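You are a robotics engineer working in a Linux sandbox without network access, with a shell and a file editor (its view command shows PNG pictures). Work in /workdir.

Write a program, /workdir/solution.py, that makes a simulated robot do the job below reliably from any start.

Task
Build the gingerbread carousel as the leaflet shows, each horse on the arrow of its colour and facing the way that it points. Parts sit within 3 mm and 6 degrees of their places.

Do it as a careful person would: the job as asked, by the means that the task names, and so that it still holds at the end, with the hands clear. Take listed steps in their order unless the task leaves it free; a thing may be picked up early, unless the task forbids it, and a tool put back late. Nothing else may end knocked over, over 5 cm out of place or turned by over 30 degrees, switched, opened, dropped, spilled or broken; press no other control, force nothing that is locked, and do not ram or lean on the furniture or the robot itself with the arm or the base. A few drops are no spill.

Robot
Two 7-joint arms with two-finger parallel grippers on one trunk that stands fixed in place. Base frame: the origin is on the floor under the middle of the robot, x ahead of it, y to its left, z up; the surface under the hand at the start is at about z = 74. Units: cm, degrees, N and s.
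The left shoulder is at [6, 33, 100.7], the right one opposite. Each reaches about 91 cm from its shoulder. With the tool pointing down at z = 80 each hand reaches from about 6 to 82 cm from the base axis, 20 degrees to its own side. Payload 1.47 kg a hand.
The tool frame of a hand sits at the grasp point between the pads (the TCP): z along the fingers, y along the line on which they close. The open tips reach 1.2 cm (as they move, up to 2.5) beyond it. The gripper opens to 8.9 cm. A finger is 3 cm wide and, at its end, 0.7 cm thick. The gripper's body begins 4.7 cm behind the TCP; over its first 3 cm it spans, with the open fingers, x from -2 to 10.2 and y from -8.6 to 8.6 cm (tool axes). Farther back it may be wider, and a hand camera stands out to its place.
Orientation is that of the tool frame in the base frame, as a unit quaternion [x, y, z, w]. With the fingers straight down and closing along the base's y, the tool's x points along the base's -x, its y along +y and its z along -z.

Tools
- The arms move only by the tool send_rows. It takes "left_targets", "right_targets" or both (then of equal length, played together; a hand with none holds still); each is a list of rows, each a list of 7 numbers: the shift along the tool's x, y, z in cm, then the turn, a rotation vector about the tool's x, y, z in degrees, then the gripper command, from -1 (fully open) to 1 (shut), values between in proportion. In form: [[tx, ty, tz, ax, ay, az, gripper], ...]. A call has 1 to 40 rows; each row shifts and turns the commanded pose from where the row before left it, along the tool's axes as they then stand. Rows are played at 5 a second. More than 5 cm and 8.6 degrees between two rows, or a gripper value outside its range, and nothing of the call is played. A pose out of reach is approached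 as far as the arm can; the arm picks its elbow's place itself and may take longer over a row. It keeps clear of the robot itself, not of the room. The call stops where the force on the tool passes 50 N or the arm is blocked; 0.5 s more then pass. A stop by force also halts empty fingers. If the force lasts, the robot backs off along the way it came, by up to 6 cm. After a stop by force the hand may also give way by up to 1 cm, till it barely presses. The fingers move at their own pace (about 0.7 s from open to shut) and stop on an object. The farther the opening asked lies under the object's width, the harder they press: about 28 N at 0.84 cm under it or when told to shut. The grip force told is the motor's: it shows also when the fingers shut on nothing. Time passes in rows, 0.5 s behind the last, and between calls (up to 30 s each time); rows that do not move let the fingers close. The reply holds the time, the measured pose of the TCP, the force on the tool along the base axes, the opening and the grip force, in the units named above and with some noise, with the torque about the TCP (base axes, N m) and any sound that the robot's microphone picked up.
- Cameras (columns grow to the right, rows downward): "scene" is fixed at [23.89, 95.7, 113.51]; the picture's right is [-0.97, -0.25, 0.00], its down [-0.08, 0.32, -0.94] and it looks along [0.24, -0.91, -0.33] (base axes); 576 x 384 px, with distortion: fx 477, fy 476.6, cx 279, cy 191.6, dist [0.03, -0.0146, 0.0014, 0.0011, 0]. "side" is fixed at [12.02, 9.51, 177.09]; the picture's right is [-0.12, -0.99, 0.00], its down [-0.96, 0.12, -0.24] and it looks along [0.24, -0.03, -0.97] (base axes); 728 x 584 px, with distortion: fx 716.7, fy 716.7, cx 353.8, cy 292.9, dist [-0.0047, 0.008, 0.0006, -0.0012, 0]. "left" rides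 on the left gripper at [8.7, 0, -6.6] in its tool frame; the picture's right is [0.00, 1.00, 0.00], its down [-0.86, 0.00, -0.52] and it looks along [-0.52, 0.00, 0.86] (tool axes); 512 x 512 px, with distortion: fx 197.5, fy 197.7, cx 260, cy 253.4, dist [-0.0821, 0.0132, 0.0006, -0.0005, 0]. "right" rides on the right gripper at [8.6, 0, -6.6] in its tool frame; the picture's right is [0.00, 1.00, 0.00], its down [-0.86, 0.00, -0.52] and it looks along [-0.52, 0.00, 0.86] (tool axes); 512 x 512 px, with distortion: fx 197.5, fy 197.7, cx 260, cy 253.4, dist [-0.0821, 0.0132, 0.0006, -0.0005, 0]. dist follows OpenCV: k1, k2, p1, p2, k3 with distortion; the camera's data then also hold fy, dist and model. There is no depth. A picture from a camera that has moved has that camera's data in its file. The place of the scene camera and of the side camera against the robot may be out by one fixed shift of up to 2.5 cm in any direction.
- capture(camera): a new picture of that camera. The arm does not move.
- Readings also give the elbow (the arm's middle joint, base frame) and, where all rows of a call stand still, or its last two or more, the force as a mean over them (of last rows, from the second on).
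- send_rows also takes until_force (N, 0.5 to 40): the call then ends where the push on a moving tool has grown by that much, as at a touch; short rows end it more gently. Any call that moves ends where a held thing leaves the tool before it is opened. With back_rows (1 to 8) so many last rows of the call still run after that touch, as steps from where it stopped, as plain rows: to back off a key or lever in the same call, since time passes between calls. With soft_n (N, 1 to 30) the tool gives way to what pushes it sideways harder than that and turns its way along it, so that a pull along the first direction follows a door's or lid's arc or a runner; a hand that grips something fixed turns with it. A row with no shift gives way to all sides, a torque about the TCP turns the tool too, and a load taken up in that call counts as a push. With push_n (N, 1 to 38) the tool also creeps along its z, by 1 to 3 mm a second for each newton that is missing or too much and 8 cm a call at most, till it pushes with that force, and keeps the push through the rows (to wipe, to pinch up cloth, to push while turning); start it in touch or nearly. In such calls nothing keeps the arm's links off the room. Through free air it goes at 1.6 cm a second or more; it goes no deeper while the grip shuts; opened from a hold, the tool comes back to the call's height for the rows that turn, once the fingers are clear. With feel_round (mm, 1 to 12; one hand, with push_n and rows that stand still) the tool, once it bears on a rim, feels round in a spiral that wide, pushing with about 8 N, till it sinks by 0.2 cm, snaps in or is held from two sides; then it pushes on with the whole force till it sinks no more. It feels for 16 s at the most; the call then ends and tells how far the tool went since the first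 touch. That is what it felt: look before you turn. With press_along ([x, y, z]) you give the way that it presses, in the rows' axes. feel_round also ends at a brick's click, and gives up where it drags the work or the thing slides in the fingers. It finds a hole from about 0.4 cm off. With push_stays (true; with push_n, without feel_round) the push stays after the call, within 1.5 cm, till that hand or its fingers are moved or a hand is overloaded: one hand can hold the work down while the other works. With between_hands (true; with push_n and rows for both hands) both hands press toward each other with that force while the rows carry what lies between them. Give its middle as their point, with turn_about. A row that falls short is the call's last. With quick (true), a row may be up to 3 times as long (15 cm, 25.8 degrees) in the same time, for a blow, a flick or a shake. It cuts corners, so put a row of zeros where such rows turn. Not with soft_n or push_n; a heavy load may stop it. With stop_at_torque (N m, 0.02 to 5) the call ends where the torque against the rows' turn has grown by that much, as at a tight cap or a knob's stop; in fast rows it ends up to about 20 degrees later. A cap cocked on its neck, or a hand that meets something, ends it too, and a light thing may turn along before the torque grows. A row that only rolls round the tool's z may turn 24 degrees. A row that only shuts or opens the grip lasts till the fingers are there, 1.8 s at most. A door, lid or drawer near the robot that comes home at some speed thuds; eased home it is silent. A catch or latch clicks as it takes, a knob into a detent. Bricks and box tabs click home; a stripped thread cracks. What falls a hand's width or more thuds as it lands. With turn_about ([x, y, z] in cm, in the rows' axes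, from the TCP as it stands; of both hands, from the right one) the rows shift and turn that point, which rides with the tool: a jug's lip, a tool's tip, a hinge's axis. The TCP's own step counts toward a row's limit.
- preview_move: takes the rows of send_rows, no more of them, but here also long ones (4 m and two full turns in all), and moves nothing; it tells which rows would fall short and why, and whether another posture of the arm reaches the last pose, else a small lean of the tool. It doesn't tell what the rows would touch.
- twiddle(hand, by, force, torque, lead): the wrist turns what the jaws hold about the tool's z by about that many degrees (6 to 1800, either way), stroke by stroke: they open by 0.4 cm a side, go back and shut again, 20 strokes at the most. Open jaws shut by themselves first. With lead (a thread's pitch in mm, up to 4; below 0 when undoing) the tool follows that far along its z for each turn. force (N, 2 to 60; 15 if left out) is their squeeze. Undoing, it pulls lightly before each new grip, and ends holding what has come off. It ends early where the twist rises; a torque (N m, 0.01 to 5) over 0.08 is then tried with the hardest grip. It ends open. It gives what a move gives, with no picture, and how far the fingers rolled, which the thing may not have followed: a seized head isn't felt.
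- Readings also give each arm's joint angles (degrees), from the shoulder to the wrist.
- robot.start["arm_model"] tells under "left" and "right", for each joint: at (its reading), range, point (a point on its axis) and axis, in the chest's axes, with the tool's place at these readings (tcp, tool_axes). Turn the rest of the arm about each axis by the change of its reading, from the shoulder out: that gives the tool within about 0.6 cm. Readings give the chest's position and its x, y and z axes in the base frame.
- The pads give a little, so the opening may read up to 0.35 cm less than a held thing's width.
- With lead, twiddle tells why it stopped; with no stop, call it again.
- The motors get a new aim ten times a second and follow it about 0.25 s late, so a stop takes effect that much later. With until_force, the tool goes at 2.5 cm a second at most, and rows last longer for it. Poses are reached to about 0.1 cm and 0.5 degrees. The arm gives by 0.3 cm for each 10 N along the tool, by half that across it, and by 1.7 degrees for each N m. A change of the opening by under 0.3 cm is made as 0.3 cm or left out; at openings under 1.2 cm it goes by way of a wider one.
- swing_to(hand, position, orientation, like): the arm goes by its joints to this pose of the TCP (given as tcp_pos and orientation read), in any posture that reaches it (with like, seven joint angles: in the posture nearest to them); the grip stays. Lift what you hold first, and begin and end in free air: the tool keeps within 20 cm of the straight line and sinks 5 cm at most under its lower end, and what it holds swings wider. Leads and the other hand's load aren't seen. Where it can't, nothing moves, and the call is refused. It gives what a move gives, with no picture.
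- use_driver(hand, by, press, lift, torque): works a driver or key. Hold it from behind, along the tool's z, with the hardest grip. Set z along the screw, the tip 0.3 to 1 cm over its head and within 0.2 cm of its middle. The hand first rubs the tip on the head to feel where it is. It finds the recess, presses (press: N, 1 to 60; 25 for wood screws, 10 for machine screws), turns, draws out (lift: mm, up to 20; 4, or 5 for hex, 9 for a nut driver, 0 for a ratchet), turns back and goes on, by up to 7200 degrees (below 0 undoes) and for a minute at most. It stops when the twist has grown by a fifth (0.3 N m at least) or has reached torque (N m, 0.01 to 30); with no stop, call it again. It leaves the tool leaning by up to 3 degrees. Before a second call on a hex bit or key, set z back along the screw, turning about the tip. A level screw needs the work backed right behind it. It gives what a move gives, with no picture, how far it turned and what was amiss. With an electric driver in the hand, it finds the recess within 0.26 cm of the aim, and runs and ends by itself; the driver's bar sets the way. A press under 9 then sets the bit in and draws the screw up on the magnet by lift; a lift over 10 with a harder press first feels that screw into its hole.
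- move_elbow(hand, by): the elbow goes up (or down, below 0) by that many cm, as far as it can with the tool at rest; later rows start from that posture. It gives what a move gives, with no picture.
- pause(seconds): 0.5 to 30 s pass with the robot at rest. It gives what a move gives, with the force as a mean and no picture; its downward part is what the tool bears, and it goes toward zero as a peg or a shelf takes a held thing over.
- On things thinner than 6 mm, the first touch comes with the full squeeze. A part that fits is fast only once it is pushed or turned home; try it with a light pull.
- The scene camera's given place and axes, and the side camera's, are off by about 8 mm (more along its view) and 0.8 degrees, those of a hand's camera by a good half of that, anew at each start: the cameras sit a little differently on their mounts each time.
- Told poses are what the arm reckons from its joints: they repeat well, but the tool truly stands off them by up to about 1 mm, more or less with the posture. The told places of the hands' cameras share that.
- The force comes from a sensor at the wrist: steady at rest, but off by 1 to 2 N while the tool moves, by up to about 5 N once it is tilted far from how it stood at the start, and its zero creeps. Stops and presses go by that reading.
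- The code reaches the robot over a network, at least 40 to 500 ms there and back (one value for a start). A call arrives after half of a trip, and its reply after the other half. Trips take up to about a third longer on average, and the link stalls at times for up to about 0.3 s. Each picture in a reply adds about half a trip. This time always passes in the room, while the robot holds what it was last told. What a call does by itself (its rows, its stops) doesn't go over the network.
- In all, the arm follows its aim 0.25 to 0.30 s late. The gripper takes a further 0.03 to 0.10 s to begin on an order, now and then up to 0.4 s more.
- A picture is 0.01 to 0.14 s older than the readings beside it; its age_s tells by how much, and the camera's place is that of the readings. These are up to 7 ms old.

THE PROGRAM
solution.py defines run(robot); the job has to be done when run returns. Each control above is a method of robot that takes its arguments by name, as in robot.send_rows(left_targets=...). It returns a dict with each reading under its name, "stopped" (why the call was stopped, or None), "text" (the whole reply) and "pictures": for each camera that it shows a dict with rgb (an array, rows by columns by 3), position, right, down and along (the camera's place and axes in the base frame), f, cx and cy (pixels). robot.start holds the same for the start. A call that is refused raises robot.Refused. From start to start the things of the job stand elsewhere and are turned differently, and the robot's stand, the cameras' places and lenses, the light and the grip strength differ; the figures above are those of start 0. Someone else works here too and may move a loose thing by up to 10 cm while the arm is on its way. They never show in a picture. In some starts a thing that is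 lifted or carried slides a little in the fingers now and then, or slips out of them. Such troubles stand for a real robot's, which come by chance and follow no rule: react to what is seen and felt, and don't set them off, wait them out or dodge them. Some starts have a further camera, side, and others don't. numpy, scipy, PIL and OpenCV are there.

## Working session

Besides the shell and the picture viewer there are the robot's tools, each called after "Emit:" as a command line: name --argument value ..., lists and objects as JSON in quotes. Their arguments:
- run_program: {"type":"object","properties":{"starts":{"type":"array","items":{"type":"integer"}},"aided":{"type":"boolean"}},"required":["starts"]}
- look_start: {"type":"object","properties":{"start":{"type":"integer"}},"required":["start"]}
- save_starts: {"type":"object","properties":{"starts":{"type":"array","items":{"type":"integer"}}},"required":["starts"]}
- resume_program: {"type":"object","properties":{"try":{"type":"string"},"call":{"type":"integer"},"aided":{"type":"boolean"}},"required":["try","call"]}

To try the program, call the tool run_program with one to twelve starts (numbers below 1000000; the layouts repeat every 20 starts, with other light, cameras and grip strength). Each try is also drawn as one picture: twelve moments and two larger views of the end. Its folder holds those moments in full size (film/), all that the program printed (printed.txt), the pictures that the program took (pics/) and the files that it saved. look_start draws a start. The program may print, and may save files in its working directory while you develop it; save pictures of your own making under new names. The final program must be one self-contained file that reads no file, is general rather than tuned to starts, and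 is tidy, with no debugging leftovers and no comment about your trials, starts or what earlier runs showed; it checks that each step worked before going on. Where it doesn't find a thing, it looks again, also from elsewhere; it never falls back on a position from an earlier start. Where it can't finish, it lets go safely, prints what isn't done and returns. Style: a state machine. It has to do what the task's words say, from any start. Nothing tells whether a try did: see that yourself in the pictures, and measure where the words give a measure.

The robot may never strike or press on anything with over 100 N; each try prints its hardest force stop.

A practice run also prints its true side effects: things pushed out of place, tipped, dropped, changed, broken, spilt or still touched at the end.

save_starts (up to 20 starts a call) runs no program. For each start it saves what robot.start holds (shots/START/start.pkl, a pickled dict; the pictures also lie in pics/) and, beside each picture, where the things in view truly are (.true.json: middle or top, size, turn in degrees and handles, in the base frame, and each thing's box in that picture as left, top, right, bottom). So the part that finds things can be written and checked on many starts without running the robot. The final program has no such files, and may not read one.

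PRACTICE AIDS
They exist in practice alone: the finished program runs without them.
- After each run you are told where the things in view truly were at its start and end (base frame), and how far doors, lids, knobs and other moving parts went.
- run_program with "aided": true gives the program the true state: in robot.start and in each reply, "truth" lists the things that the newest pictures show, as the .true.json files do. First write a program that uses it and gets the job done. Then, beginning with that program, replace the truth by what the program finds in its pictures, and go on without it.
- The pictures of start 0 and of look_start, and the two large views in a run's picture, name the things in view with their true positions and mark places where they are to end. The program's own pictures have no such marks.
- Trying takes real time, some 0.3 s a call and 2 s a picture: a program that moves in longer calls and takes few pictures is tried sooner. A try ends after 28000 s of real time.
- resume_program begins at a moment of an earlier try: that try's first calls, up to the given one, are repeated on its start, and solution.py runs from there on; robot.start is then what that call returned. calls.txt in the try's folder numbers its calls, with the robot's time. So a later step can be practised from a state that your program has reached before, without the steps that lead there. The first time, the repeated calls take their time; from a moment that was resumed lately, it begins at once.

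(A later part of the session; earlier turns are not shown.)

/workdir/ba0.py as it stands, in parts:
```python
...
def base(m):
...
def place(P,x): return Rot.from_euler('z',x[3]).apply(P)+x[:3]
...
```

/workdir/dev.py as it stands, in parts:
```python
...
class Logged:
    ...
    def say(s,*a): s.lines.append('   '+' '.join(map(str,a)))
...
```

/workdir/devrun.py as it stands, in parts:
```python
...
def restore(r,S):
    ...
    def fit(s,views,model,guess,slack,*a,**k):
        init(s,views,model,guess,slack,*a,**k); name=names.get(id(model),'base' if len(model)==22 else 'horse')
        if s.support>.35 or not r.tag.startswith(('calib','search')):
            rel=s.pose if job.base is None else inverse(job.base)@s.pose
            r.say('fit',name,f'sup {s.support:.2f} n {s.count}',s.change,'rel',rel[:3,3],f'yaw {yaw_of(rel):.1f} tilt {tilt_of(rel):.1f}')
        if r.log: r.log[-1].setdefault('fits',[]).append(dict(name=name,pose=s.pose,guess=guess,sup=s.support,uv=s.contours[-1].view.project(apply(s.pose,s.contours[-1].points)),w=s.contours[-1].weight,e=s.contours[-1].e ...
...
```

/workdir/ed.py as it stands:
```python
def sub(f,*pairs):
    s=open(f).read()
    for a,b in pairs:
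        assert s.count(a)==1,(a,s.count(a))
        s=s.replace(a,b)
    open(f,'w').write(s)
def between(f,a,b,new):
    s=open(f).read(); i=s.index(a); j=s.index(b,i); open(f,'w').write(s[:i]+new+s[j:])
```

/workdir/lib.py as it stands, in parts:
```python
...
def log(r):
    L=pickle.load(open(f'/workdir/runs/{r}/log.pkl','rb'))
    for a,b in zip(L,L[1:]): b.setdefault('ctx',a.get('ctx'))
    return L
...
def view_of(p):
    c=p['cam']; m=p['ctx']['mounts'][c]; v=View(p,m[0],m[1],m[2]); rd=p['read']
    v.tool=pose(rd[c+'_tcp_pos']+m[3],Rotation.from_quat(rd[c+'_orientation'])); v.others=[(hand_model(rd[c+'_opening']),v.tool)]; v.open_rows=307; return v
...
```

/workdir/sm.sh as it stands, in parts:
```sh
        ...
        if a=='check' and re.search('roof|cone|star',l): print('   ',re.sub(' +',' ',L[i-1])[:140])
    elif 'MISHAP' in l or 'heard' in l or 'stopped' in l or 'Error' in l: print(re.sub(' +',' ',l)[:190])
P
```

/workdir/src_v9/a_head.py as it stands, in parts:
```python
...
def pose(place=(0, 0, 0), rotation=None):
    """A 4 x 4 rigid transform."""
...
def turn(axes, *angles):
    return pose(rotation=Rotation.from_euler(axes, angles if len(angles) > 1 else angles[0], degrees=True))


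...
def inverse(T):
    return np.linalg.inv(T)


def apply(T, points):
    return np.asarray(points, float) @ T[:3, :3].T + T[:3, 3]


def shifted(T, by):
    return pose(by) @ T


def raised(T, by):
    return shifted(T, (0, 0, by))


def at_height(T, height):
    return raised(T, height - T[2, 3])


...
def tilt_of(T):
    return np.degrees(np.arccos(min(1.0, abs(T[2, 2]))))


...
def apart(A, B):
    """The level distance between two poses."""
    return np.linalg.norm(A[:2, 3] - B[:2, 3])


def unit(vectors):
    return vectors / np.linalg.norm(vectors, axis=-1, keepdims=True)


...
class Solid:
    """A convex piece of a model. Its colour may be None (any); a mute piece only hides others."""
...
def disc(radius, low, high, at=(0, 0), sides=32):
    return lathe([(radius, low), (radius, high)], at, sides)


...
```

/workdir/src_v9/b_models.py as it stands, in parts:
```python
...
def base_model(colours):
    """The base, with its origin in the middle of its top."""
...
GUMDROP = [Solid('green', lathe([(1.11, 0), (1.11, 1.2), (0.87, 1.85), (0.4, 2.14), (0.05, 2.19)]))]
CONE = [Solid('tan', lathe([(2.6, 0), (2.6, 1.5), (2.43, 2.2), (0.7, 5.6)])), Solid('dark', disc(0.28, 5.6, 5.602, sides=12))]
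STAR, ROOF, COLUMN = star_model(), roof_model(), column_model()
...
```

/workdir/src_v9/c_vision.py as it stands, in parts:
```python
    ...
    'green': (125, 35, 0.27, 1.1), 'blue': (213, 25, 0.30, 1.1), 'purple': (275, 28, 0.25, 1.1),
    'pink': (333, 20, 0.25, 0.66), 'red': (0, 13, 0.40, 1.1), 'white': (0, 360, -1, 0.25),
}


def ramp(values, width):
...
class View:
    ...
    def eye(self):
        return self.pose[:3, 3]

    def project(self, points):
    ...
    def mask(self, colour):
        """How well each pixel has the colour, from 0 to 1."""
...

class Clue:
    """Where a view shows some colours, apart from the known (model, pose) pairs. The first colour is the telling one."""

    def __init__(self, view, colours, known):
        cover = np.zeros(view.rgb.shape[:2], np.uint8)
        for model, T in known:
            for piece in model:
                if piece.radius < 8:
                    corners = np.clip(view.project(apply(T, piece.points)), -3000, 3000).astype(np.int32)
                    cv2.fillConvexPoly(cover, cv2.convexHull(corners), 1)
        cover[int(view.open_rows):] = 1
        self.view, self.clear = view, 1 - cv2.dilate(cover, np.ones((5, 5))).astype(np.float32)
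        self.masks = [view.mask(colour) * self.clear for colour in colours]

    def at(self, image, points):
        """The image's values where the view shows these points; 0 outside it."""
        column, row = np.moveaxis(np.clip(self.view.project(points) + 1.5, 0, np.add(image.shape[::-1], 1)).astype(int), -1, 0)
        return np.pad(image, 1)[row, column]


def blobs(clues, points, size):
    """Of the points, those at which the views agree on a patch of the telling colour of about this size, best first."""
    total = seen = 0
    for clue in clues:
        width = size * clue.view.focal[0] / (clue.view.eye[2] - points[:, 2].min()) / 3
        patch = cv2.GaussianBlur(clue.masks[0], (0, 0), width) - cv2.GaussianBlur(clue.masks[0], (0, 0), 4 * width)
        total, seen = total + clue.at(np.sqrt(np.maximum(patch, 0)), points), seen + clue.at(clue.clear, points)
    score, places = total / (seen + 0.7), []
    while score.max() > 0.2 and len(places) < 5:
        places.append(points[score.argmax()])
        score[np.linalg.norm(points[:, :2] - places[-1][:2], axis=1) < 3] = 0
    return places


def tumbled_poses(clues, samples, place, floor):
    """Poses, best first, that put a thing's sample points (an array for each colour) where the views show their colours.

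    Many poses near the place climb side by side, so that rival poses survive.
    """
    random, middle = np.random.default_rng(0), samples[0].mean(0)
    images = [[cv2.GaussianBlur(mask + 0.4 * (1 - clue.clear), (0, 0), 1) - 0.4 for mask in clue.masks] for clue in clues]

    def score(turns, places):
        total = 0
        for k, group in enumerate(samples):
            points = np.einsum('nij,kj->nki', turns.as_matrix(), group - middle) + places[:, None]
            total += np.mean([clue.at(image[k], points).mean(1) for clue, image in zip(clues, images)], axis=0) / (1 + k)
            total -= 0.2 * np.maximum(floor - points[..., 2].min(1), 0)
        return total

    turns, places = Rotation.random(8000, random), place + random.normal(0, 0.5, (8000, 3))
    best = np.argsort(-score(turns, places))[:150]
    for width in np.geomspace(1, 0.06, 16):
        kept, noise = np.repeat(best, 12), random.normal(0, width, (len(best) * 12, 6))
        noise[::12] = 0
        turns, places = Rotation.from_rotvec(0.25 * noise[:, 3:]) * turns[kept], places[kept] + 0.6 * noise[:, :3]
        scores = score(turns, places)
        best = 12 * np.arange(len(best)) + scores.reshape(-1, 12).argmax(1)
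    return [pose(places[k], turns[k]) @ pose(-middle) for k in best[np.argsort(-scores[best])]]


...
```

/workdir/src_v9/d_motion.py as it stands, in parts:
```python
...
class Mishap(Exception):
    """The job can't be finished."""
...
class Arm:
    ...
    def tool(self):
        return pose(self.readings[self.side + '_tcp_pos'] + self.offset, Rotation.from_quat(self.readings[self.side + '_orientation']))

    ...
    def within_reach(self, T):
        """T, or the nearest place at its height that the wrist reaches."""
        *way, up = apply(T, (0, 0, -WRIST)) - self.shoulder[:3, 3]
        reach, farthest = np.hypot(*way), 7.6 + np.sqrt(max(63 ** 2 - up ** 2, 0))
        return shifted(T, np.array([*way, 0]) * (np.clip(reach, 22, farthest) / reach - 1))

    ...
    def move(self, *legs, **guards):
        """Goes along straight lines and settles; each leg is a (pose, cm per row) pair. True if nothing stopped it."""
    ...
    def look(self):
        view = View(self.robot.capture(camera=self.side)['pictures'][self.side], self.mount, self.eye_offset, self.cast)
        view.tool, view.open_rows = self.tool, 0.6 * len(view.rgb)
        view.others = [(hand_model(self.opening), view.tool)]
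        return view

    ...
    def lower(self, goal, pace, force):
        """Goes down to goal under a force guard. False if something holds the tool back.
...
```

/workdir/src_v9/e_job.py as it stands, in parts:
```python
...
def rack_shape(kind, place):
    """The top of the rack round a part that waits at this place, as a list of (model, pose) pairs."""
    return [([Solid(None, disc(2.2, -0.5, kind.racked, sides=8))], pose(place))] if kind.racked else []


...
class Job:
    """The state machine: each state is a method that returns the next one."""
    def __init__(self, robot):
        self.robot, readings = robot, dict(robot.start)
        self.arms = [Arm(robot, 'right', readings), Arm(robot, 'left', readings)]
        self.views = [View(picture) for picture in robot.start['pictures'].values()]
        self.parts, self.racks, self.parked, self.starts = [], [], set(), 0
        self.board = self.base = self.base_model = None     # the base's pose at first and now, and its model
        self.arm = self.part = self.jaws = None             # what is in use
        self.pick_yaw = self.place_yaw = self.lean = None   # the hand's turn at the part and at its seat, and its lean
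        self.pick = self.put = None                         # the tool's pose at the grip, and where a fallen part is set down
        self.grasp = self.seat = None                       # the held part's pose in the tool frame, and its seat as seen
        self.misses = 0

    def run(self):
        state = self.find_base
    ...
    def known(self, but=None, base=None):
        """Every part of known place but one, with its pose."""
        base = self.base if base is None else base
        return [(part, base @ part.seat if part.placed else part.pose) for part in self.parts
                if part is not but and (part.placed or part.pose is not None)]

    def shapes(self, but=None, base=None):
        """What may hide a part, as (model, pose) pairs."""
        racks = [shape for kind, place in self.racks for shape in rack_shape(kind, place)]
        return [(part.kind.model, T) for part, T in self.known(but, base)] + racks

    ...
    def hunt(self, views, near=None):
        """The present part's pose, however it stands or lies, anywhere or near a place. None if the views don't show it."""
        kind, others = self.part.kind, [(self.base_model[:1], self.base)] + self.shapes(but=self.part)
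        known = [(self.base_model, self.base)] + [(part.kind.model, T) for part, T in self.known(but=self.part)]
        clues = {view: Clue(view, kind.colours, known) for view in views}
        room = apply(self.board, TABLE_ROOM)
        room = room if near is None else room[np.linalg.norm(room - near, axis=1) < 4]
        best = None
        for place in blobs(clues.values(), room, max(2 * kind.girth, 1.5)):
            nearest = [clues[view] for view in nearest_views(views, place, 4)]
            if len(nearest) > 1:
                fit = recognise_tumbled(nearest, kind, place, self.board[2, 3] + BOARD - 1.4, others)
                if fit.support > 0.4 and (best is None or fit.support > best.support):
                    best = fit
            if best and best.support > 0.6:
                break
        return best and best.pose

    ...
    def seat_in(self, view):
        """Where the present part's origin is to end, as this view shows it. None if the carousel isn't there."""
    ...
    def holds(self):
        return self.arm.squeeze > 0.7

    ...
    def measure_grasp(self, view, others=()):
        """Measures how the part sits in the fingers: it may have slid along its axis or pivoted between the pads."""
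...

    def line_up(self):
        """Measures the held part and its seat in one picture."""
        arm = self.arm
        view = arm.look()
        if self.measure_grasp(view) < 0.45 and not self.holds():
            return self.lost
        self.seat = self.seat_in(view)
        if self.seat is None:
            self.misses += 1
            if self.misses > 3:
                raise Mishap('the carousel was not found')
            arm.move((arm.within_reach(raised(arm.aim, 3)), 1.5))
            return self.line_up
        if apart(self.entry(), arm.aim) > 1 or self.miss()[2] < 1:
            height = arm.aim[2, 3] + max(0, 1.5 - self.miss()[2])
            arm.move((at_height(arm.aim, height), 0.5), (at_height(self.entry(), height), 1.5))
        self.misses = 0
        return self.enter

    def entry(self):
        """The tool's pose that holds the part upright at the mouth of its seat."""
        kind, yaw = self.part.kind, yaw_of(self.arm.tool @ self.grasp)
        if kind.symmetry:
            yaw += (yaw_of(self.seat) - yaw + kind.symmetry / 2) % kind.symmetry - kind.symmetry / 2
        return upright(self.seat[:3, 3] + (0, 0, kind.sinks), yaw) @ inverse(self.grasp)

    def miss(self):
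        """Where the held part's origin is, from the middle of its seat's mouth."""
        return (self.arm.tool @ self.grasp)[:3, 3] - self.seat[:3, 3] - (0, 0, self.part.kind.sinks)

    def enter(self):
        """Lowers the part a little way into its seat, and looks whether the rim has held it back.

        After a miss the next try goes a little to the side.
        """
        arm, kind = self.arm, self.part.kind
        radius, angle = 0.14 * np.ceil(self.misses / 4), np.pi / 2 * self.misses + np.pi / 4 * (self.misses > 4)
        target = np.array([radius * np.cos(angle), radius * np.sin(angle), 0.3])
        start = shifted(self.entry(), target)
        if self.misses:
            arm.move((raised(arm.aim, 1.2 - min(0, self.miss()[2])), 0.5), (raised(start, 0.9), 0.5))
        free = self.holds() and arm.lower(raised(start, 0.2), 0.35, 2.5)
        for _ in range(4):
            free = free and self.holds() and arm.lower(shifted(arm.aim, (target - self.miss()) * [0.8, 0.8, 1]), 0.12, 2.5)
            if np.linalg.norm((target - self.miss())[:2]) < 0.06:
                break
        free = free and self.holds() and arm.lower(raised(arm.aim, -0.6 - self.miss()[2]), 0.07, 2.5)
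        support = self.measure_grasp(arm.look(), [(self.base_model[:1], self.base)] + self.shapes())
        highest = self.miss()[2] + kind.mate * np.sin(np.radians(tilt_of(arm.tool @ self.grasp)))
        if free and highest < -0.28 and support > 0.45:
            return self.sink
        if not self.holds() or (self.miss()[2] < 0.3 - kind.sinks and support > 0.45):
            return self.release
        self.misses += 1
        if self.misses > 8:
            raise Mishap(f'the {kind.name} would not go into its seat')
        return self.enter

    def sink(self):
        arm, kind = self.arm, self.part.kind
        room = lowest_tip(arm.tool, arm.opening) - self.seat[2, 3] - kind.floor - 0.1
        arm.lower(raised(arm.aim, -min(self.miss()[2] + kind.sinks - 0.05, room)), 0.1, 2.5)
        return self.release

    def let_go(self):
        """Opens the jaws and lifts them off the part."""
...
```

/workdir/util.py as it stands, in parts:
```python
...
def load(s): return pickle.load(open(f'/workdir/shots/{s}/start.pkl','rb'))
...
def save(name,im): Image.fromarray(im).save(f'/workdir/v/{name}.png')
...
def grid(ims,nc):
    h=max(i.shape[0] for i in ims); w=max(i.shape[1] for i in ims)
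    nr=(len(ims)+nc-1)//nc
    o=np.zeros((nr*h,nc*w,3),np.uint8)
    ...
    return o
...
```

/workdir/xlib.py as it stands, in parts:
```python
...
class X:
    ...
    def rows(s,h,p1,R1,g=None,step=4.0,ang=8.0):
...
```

```bash
cd /workdir && python - <<'E'
from ed import *
sub('src/b_models.py',("[(2.6, 0), (2.6, 1.5), (2.43, 2.2), (0.7, 5.6)])), Solid('dark', disc(0.28, 5.6, 5.602, sides=12))]",
 "[(2.54, 0), (2.62, 0.1), (2.62, 1.45), (2.45, 2.18), (0.71, 5.62)])),\n        Solid('dark', disc(0.28, 5.62, 5.622, sides=12))]"))
f='src/e_job.py'
sub(f,("return self.arm.squeeze > 0.7","return self.arm.squeeze > 0.6"),
("""        self.misses = 0
        return self.line_up if self.holds() else self.lost
""","""        self.misses, self.aside = 0, np.zeros(2)
        return self.line_up
"""),
("""        self.misses = 0

    def run""","""        self.misses, self.aside = 0, None                   # failed tries at this seat, and how far off its middle the next one aims

    def run"""))
between(f,"    def line_up(self):","    def entry(self):",'''    def still_held(self, view):
        """Whether the part is in the fingers, by their force or else by the view."""
        before = self.grasp
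        support = self.measure_grasp(view)
        return self.holds() or (support > 0.5 and np.linalg.norm((self.grasp - before)[:3, 3]) < 0.7)

    def line_up(self):
        """Measures the held part and its seat in one picture."""
        arm = self.arm
        view = arm.look()
        if not self.still_held(view):
            return self.lost
        self.seat = self.seat_in(view)
        if self.seat is None:
            self.misses += 1
            if self.misses > 3:
                raise Mishap('the carousel was not found')
            arm.move((arm.within_reach(raised(arm.aim, 3)), 1.5))
            return self.line_up
        if apart(self.entry(), arm.aim) > 1 or self.miss()[2] < 1:
            height = arm.aim[2, 3] + max(0, 1.5 - self.miss()[2])
            arm.move((at_height(arm.aim, height), 0.5), (at_height(self.entry(), height), 1.5))
        self.misses = 0
        return self.enter

''')
between(f,"    def enter(self):","    def sink(self):",'''    def enter(self):
        """Lowers the part a little way into its seat, and looks whether the rim has held it back or tipped it."""
        arm, kind = self.arm, self.part.kind
        target = np.append(self.aside, 0.3)
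        start = shifted(self.entry(), target)
        if self.misses:
            arm.move((raised(start, 0.9), 0.5))
        free = arm.lower(raised(start, 0.2), 0.35, 2.5)
        for gain in (0.8, 0.8, 0.5, 0.3):
            free = free and arm.lower(shifted(arm.aim, (target - self.miss()) * [gain, gain, 1]), 0.12, 2.5)
            if np.linalg.norm((target - self.miss())[:2]) < 0.055:
                break
        free = free and arm.lower(raised(arm.aim, -0.6 - self.miss()[2]), 0.07, 2.5)
        seen = self.measure_grasp(arm.look(), [(self.base_model[:1], self.base)] + self.shapes()) > 0.45
        tilt = tilt_of(arm.tool @ self.grasp)
        if seen and free and tilt < 6.5 and self.miss()[2] + kind.mate * np.sin(np.radians(tilt)) < -0.28:
            return self.sink
        if seen and self.miss()[2] < 0.3 - kind.sinks:
            return self.release
        return self.back_out

    def back_out(self):
        """Lifts the part off the rim. The next try aims toward the side that was held up, or else a little further round."""
        arm, axis = self.arm, (self.arm.tool @ self.grasp)[:3, 2]
        self.misses += 1
        if self.misses > 8:
            raise Mishap(f'the {self.part.kind.name} would not go into its seat')
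        if np.linalg.norm(axis[:2]) > 0.08:
            self.aside = 0.5 * self.aside - 0.08 * unit(axis[:2])
        else:
            self.aside = apply(turn('z', 90 * self.misses + 45 * (self.misses > 4)), (0.14 * np.ceil(self.misses / 4), 0, 0))[:2]
        arm.move((raised(arm.aim, 1.2 - min(0, self.miss()[2])), 0.5))
        return self.enter if self.holds() or self.still_held(arm.look()) else self.lost

''')
E
cat > t.py <<'E'
from lib import *
import copy
exec(open('devrun.py').read())
class R: 
    start=pickle.load(open('shots/4/start.pkl','rb')); Refused=Exception
def job_at(p):
    r=R(); r.start=dict(R.start); job=restore(r,copy.deepcopy(p['ctx']['before'])); job.arm.readings.update(p['read']); return job
rt=recognise_tumbled
def recognise_tumbled(clues,kind,place,floor,others):
    t=time.time(); f=rt(clues,kind,place,floor,others); print('  at',place.round(1),f'sup {f.support:.2f} met {f.met:.0f} mid',apply(f.pose,(0,0,kind.height/2)).round(1),'axis',f.pose[:3,2].round(2),f'{time.time()-t:.1f}s'); FITS.append(f); return f
FITS=[]
for run_ in ('032_start35','032_start33'):
    L=[p for p in log(run_) if p['tag']=='search cone']; job=job_at(L[0]); V=[view_of(p) for p in L]
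    print(run_,job.base[:3,3]); job.hunt(V)
    c=Clue(V[0],['tan'],[(job.base_model,job.base)]+[(q.kind.model,T) for q,T in job.known(but=job.part)])
    if run_[-1]=='5': ims=[v.rgb.clip(0,255).astype(np.uint8)[:330] for v in V]+[(255*v.mask('tan')).astype(np.uint8)[:330] for v in V]
save('a',grid(ims,3))
E
python t.py
```

```text
032_start35 [43.299 13.877 78.466]
032_start33 [43.208 11.745 78.428]
```

View /workdir/v/a.png

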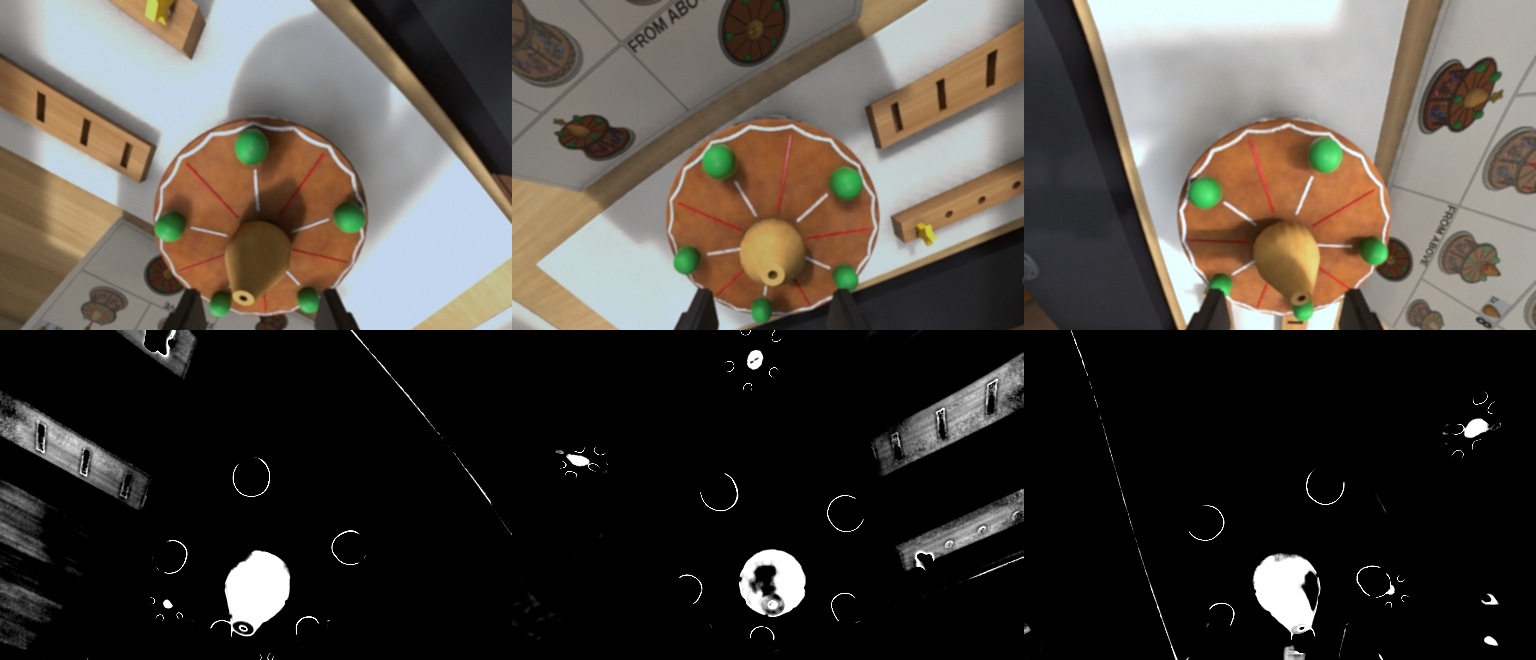

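```bash
cd /workdir && python - <<'E'
from ed import *
f='src/c_vision.py'
between(f,"class Clue:","def tumbled_poses",'''class Clue:
    """Where a view shows some colours, apart from the known (model, pose) pairs. The first colour is the telling one."""

    def __init__(self, view, colours, known):
        taken, self.level = np.zeros((2, *view.rgb.shape[:2]), np.float32)
        pieces = [(piece.colour, apply(T, piece.points)) for model, T in known for piece in model]
        for colour, points in sorted(pieces, key=lambda piece: piece[1][:, 2].mean()):
            outline = cv2.convexHull(np.clip(view.project(points), -3000, 3000).round().astype(np.int32))
            cv2.fillConvexPoly(self.level, outline, float(points[:, 2].mean()))
            cv2.fillConvexPoly(taken, outline, float(colour in LOOKALIKES.get(colours[0], colours[:1])))
        taken[int(view.open_rows):] = 1
        self.view, self.clear = view, 1 - cv2.dilate(taken, np.ones((5, 5)))
        self.masks = [view.mask(colour) * self.clear for colour in colours]

    def at(self, image, points):
        """The image's values where the view shows these points; 0 if they are hidden or outside it."""
        column, row = np.moveaxis(np.clip(self.view.project(points) + 1.5, 0, np.add(image.shape[::-1], 1)).astype(int), -1, 0)
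        return np.pad(image, 1)[row, column] * (np.pad(self.level, 1)[row, column] < points[..., 2] + 0.5)


def blobs(clues, points, size):
    """Of the points, those at which the views agree on a patch of the telling colour of about this size, best first."""
    total = seen = 0
    for clue in clues:
        width = size * clue.view.focal[0] / (clue.view.eye[2] - points[:, 2].min()) / 3
        patch = cv2.GaussianBlur(clue.masks[0], (0, 0), width) - cv2.GaussianBlur(clue.masks[0], (0, 0), 4 * width)
        total, seen = total + clue.at(np.sqrt(np.maximum(patch, 0)), points), seen + clue.at(clue.clear, points)
    score, places = total / (seen + 0.7), []
    while score.max() > 0.2 and len(places) < 5:
        places.append(points[score.argmax()])
        score[np.linalg.norm(points[:, :2] - places[-1][:2], axis=1) < 3] = 0
    return places


''')
sub(f,("""'white': (0, 360, -1, 0.25),
}
""","""'white': (0, 360, -1, 0.25),
}
LOOKALIKES = {'striped': ('candy', 'pink'), 'pink': ('candy', 'pink'), 'wafer': ('tan',)}
"""))
f='src/e_job.py'
sub(f,("Solid(None, disc(2.2, -0.5, kind.racked, sides=8))","Solid('tan', disc(2.2, -0.5, kind.racked, sides=8))"),
("""        known = [(self.base_model, self.base)] + [(part.kind.model, T) for part, T in self.known(but=self.part)]
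        clues = {view: Clue(view, kind.colours, known) for view in views}""",
"""        clues = {view: Clue(view, kind.colours, [(self.base_model, self.base)] + others[1:]) for view in views}"""),
("""                if fit.support > 0.4 and (best is None or fit.support > best.support):""",
"""                if fit.support > 0.4 and fit.met > 25 and (best is None or fit.support > best.support):"""))
E
sed -i 's/^FITS=\[\]/FITS=[]; import lib; lib.recognise_tumbled=recognise_tumbled/' t.py; python t.py
cat > extra.py <<'E'
def hook(job,r):
    rng=np.random.default_rng(int(abs(r.start['right_tcp_pos'][0]*100)+abs(r.start['left_tcp_pos'][1]*1000))+SEED)
    victims={int(rng.integers(0,5)),int(rng.integers(5,11)),int(rng.integers(12,17)),int(rng.integers(17,19))}
    carry=Job.carry; giveup=Job.give_up
    def patched(self):
        i=self.parts.index(self.part); arm=self.arm
        if i in victims:
            victims.discard(i)
            def send(rows,**g):
                del arm.send
                k=int(rng.integers(5,len(rows)-1)); rows=[list(x) for x in rows[:k+2]]; j=rows[0][6]
                for x in rows[k:]: x[6]=j-0.2
                out=arm.send(rows+[[0]*6+[j-0.2]]*2+[[0]*6+[j]]*2); r.say('DROPPED',self.part.kind.name,k,(inverse(self.board)@arm.tool@self.grasp)[:3,3]); return out
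            arm.send=send
        return carry(self)
    patched.__name__='carry'; Job.carry=patched
    def give_up(self):
        if self.grasp is not None or self.part is None or self.part.placed: return giveup(self)
        r.say('SKIPPED',self.part.kind.name); p=self.part
        if p.kind.name in('column','stick','roof','cone'): return giveup(self)
        self.parts[self.parts.index(p)].placed=True; return self.choose
    Job.give_up=give_up
SEED=0
E
sed -i "s/elif 'MISHAP' in l or 'heard' in l or 'stopped' in l or 'Error' in l:/elif 'MISHAP' in l or 'heard' in l or ('stopped' in l and not re.search(r'\\\\[(enter|sink)',l)) or 'Error' in l or 'DROPPED' in l:/" sm.sh; tail -3 sm.sh; sh mk.sh
```

```text
032_start35 [43.299 13.877 78.466]
  at [ 45.2 -11.1  76.5] sup 0.42 met 50 mid [ 45.9 -13.   77.1] axis [-0.46  0.89 -0.04] 5.4s
  at [43.3 12.8 89.7] sup 0.77 met 376 mid [43.8 13.6 90.9] axis [ 0.22 -0.11  0.97] 5.2s
032_start33 [43.208 11.745 78.428]
  at [43.2 11.8 89. ] sup 0.91 met 418 mid [43.5 11.7 90.6] axis [ 0.14 -0.06  0.99] 4.2s
        if a=='check' and re.search('roof|cone|star',l): print('   ',re.sub(' +',' ',L[i-1])[:140])
    elif 'MISHAP' in l or 'heard' in l or ('stopped' in l and not re.search(r'\[(enter|sink)',l)) or 'Error' in l or 'DROPPED' in l: print(re.sub(' +',' ',l)[:190])
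P
```

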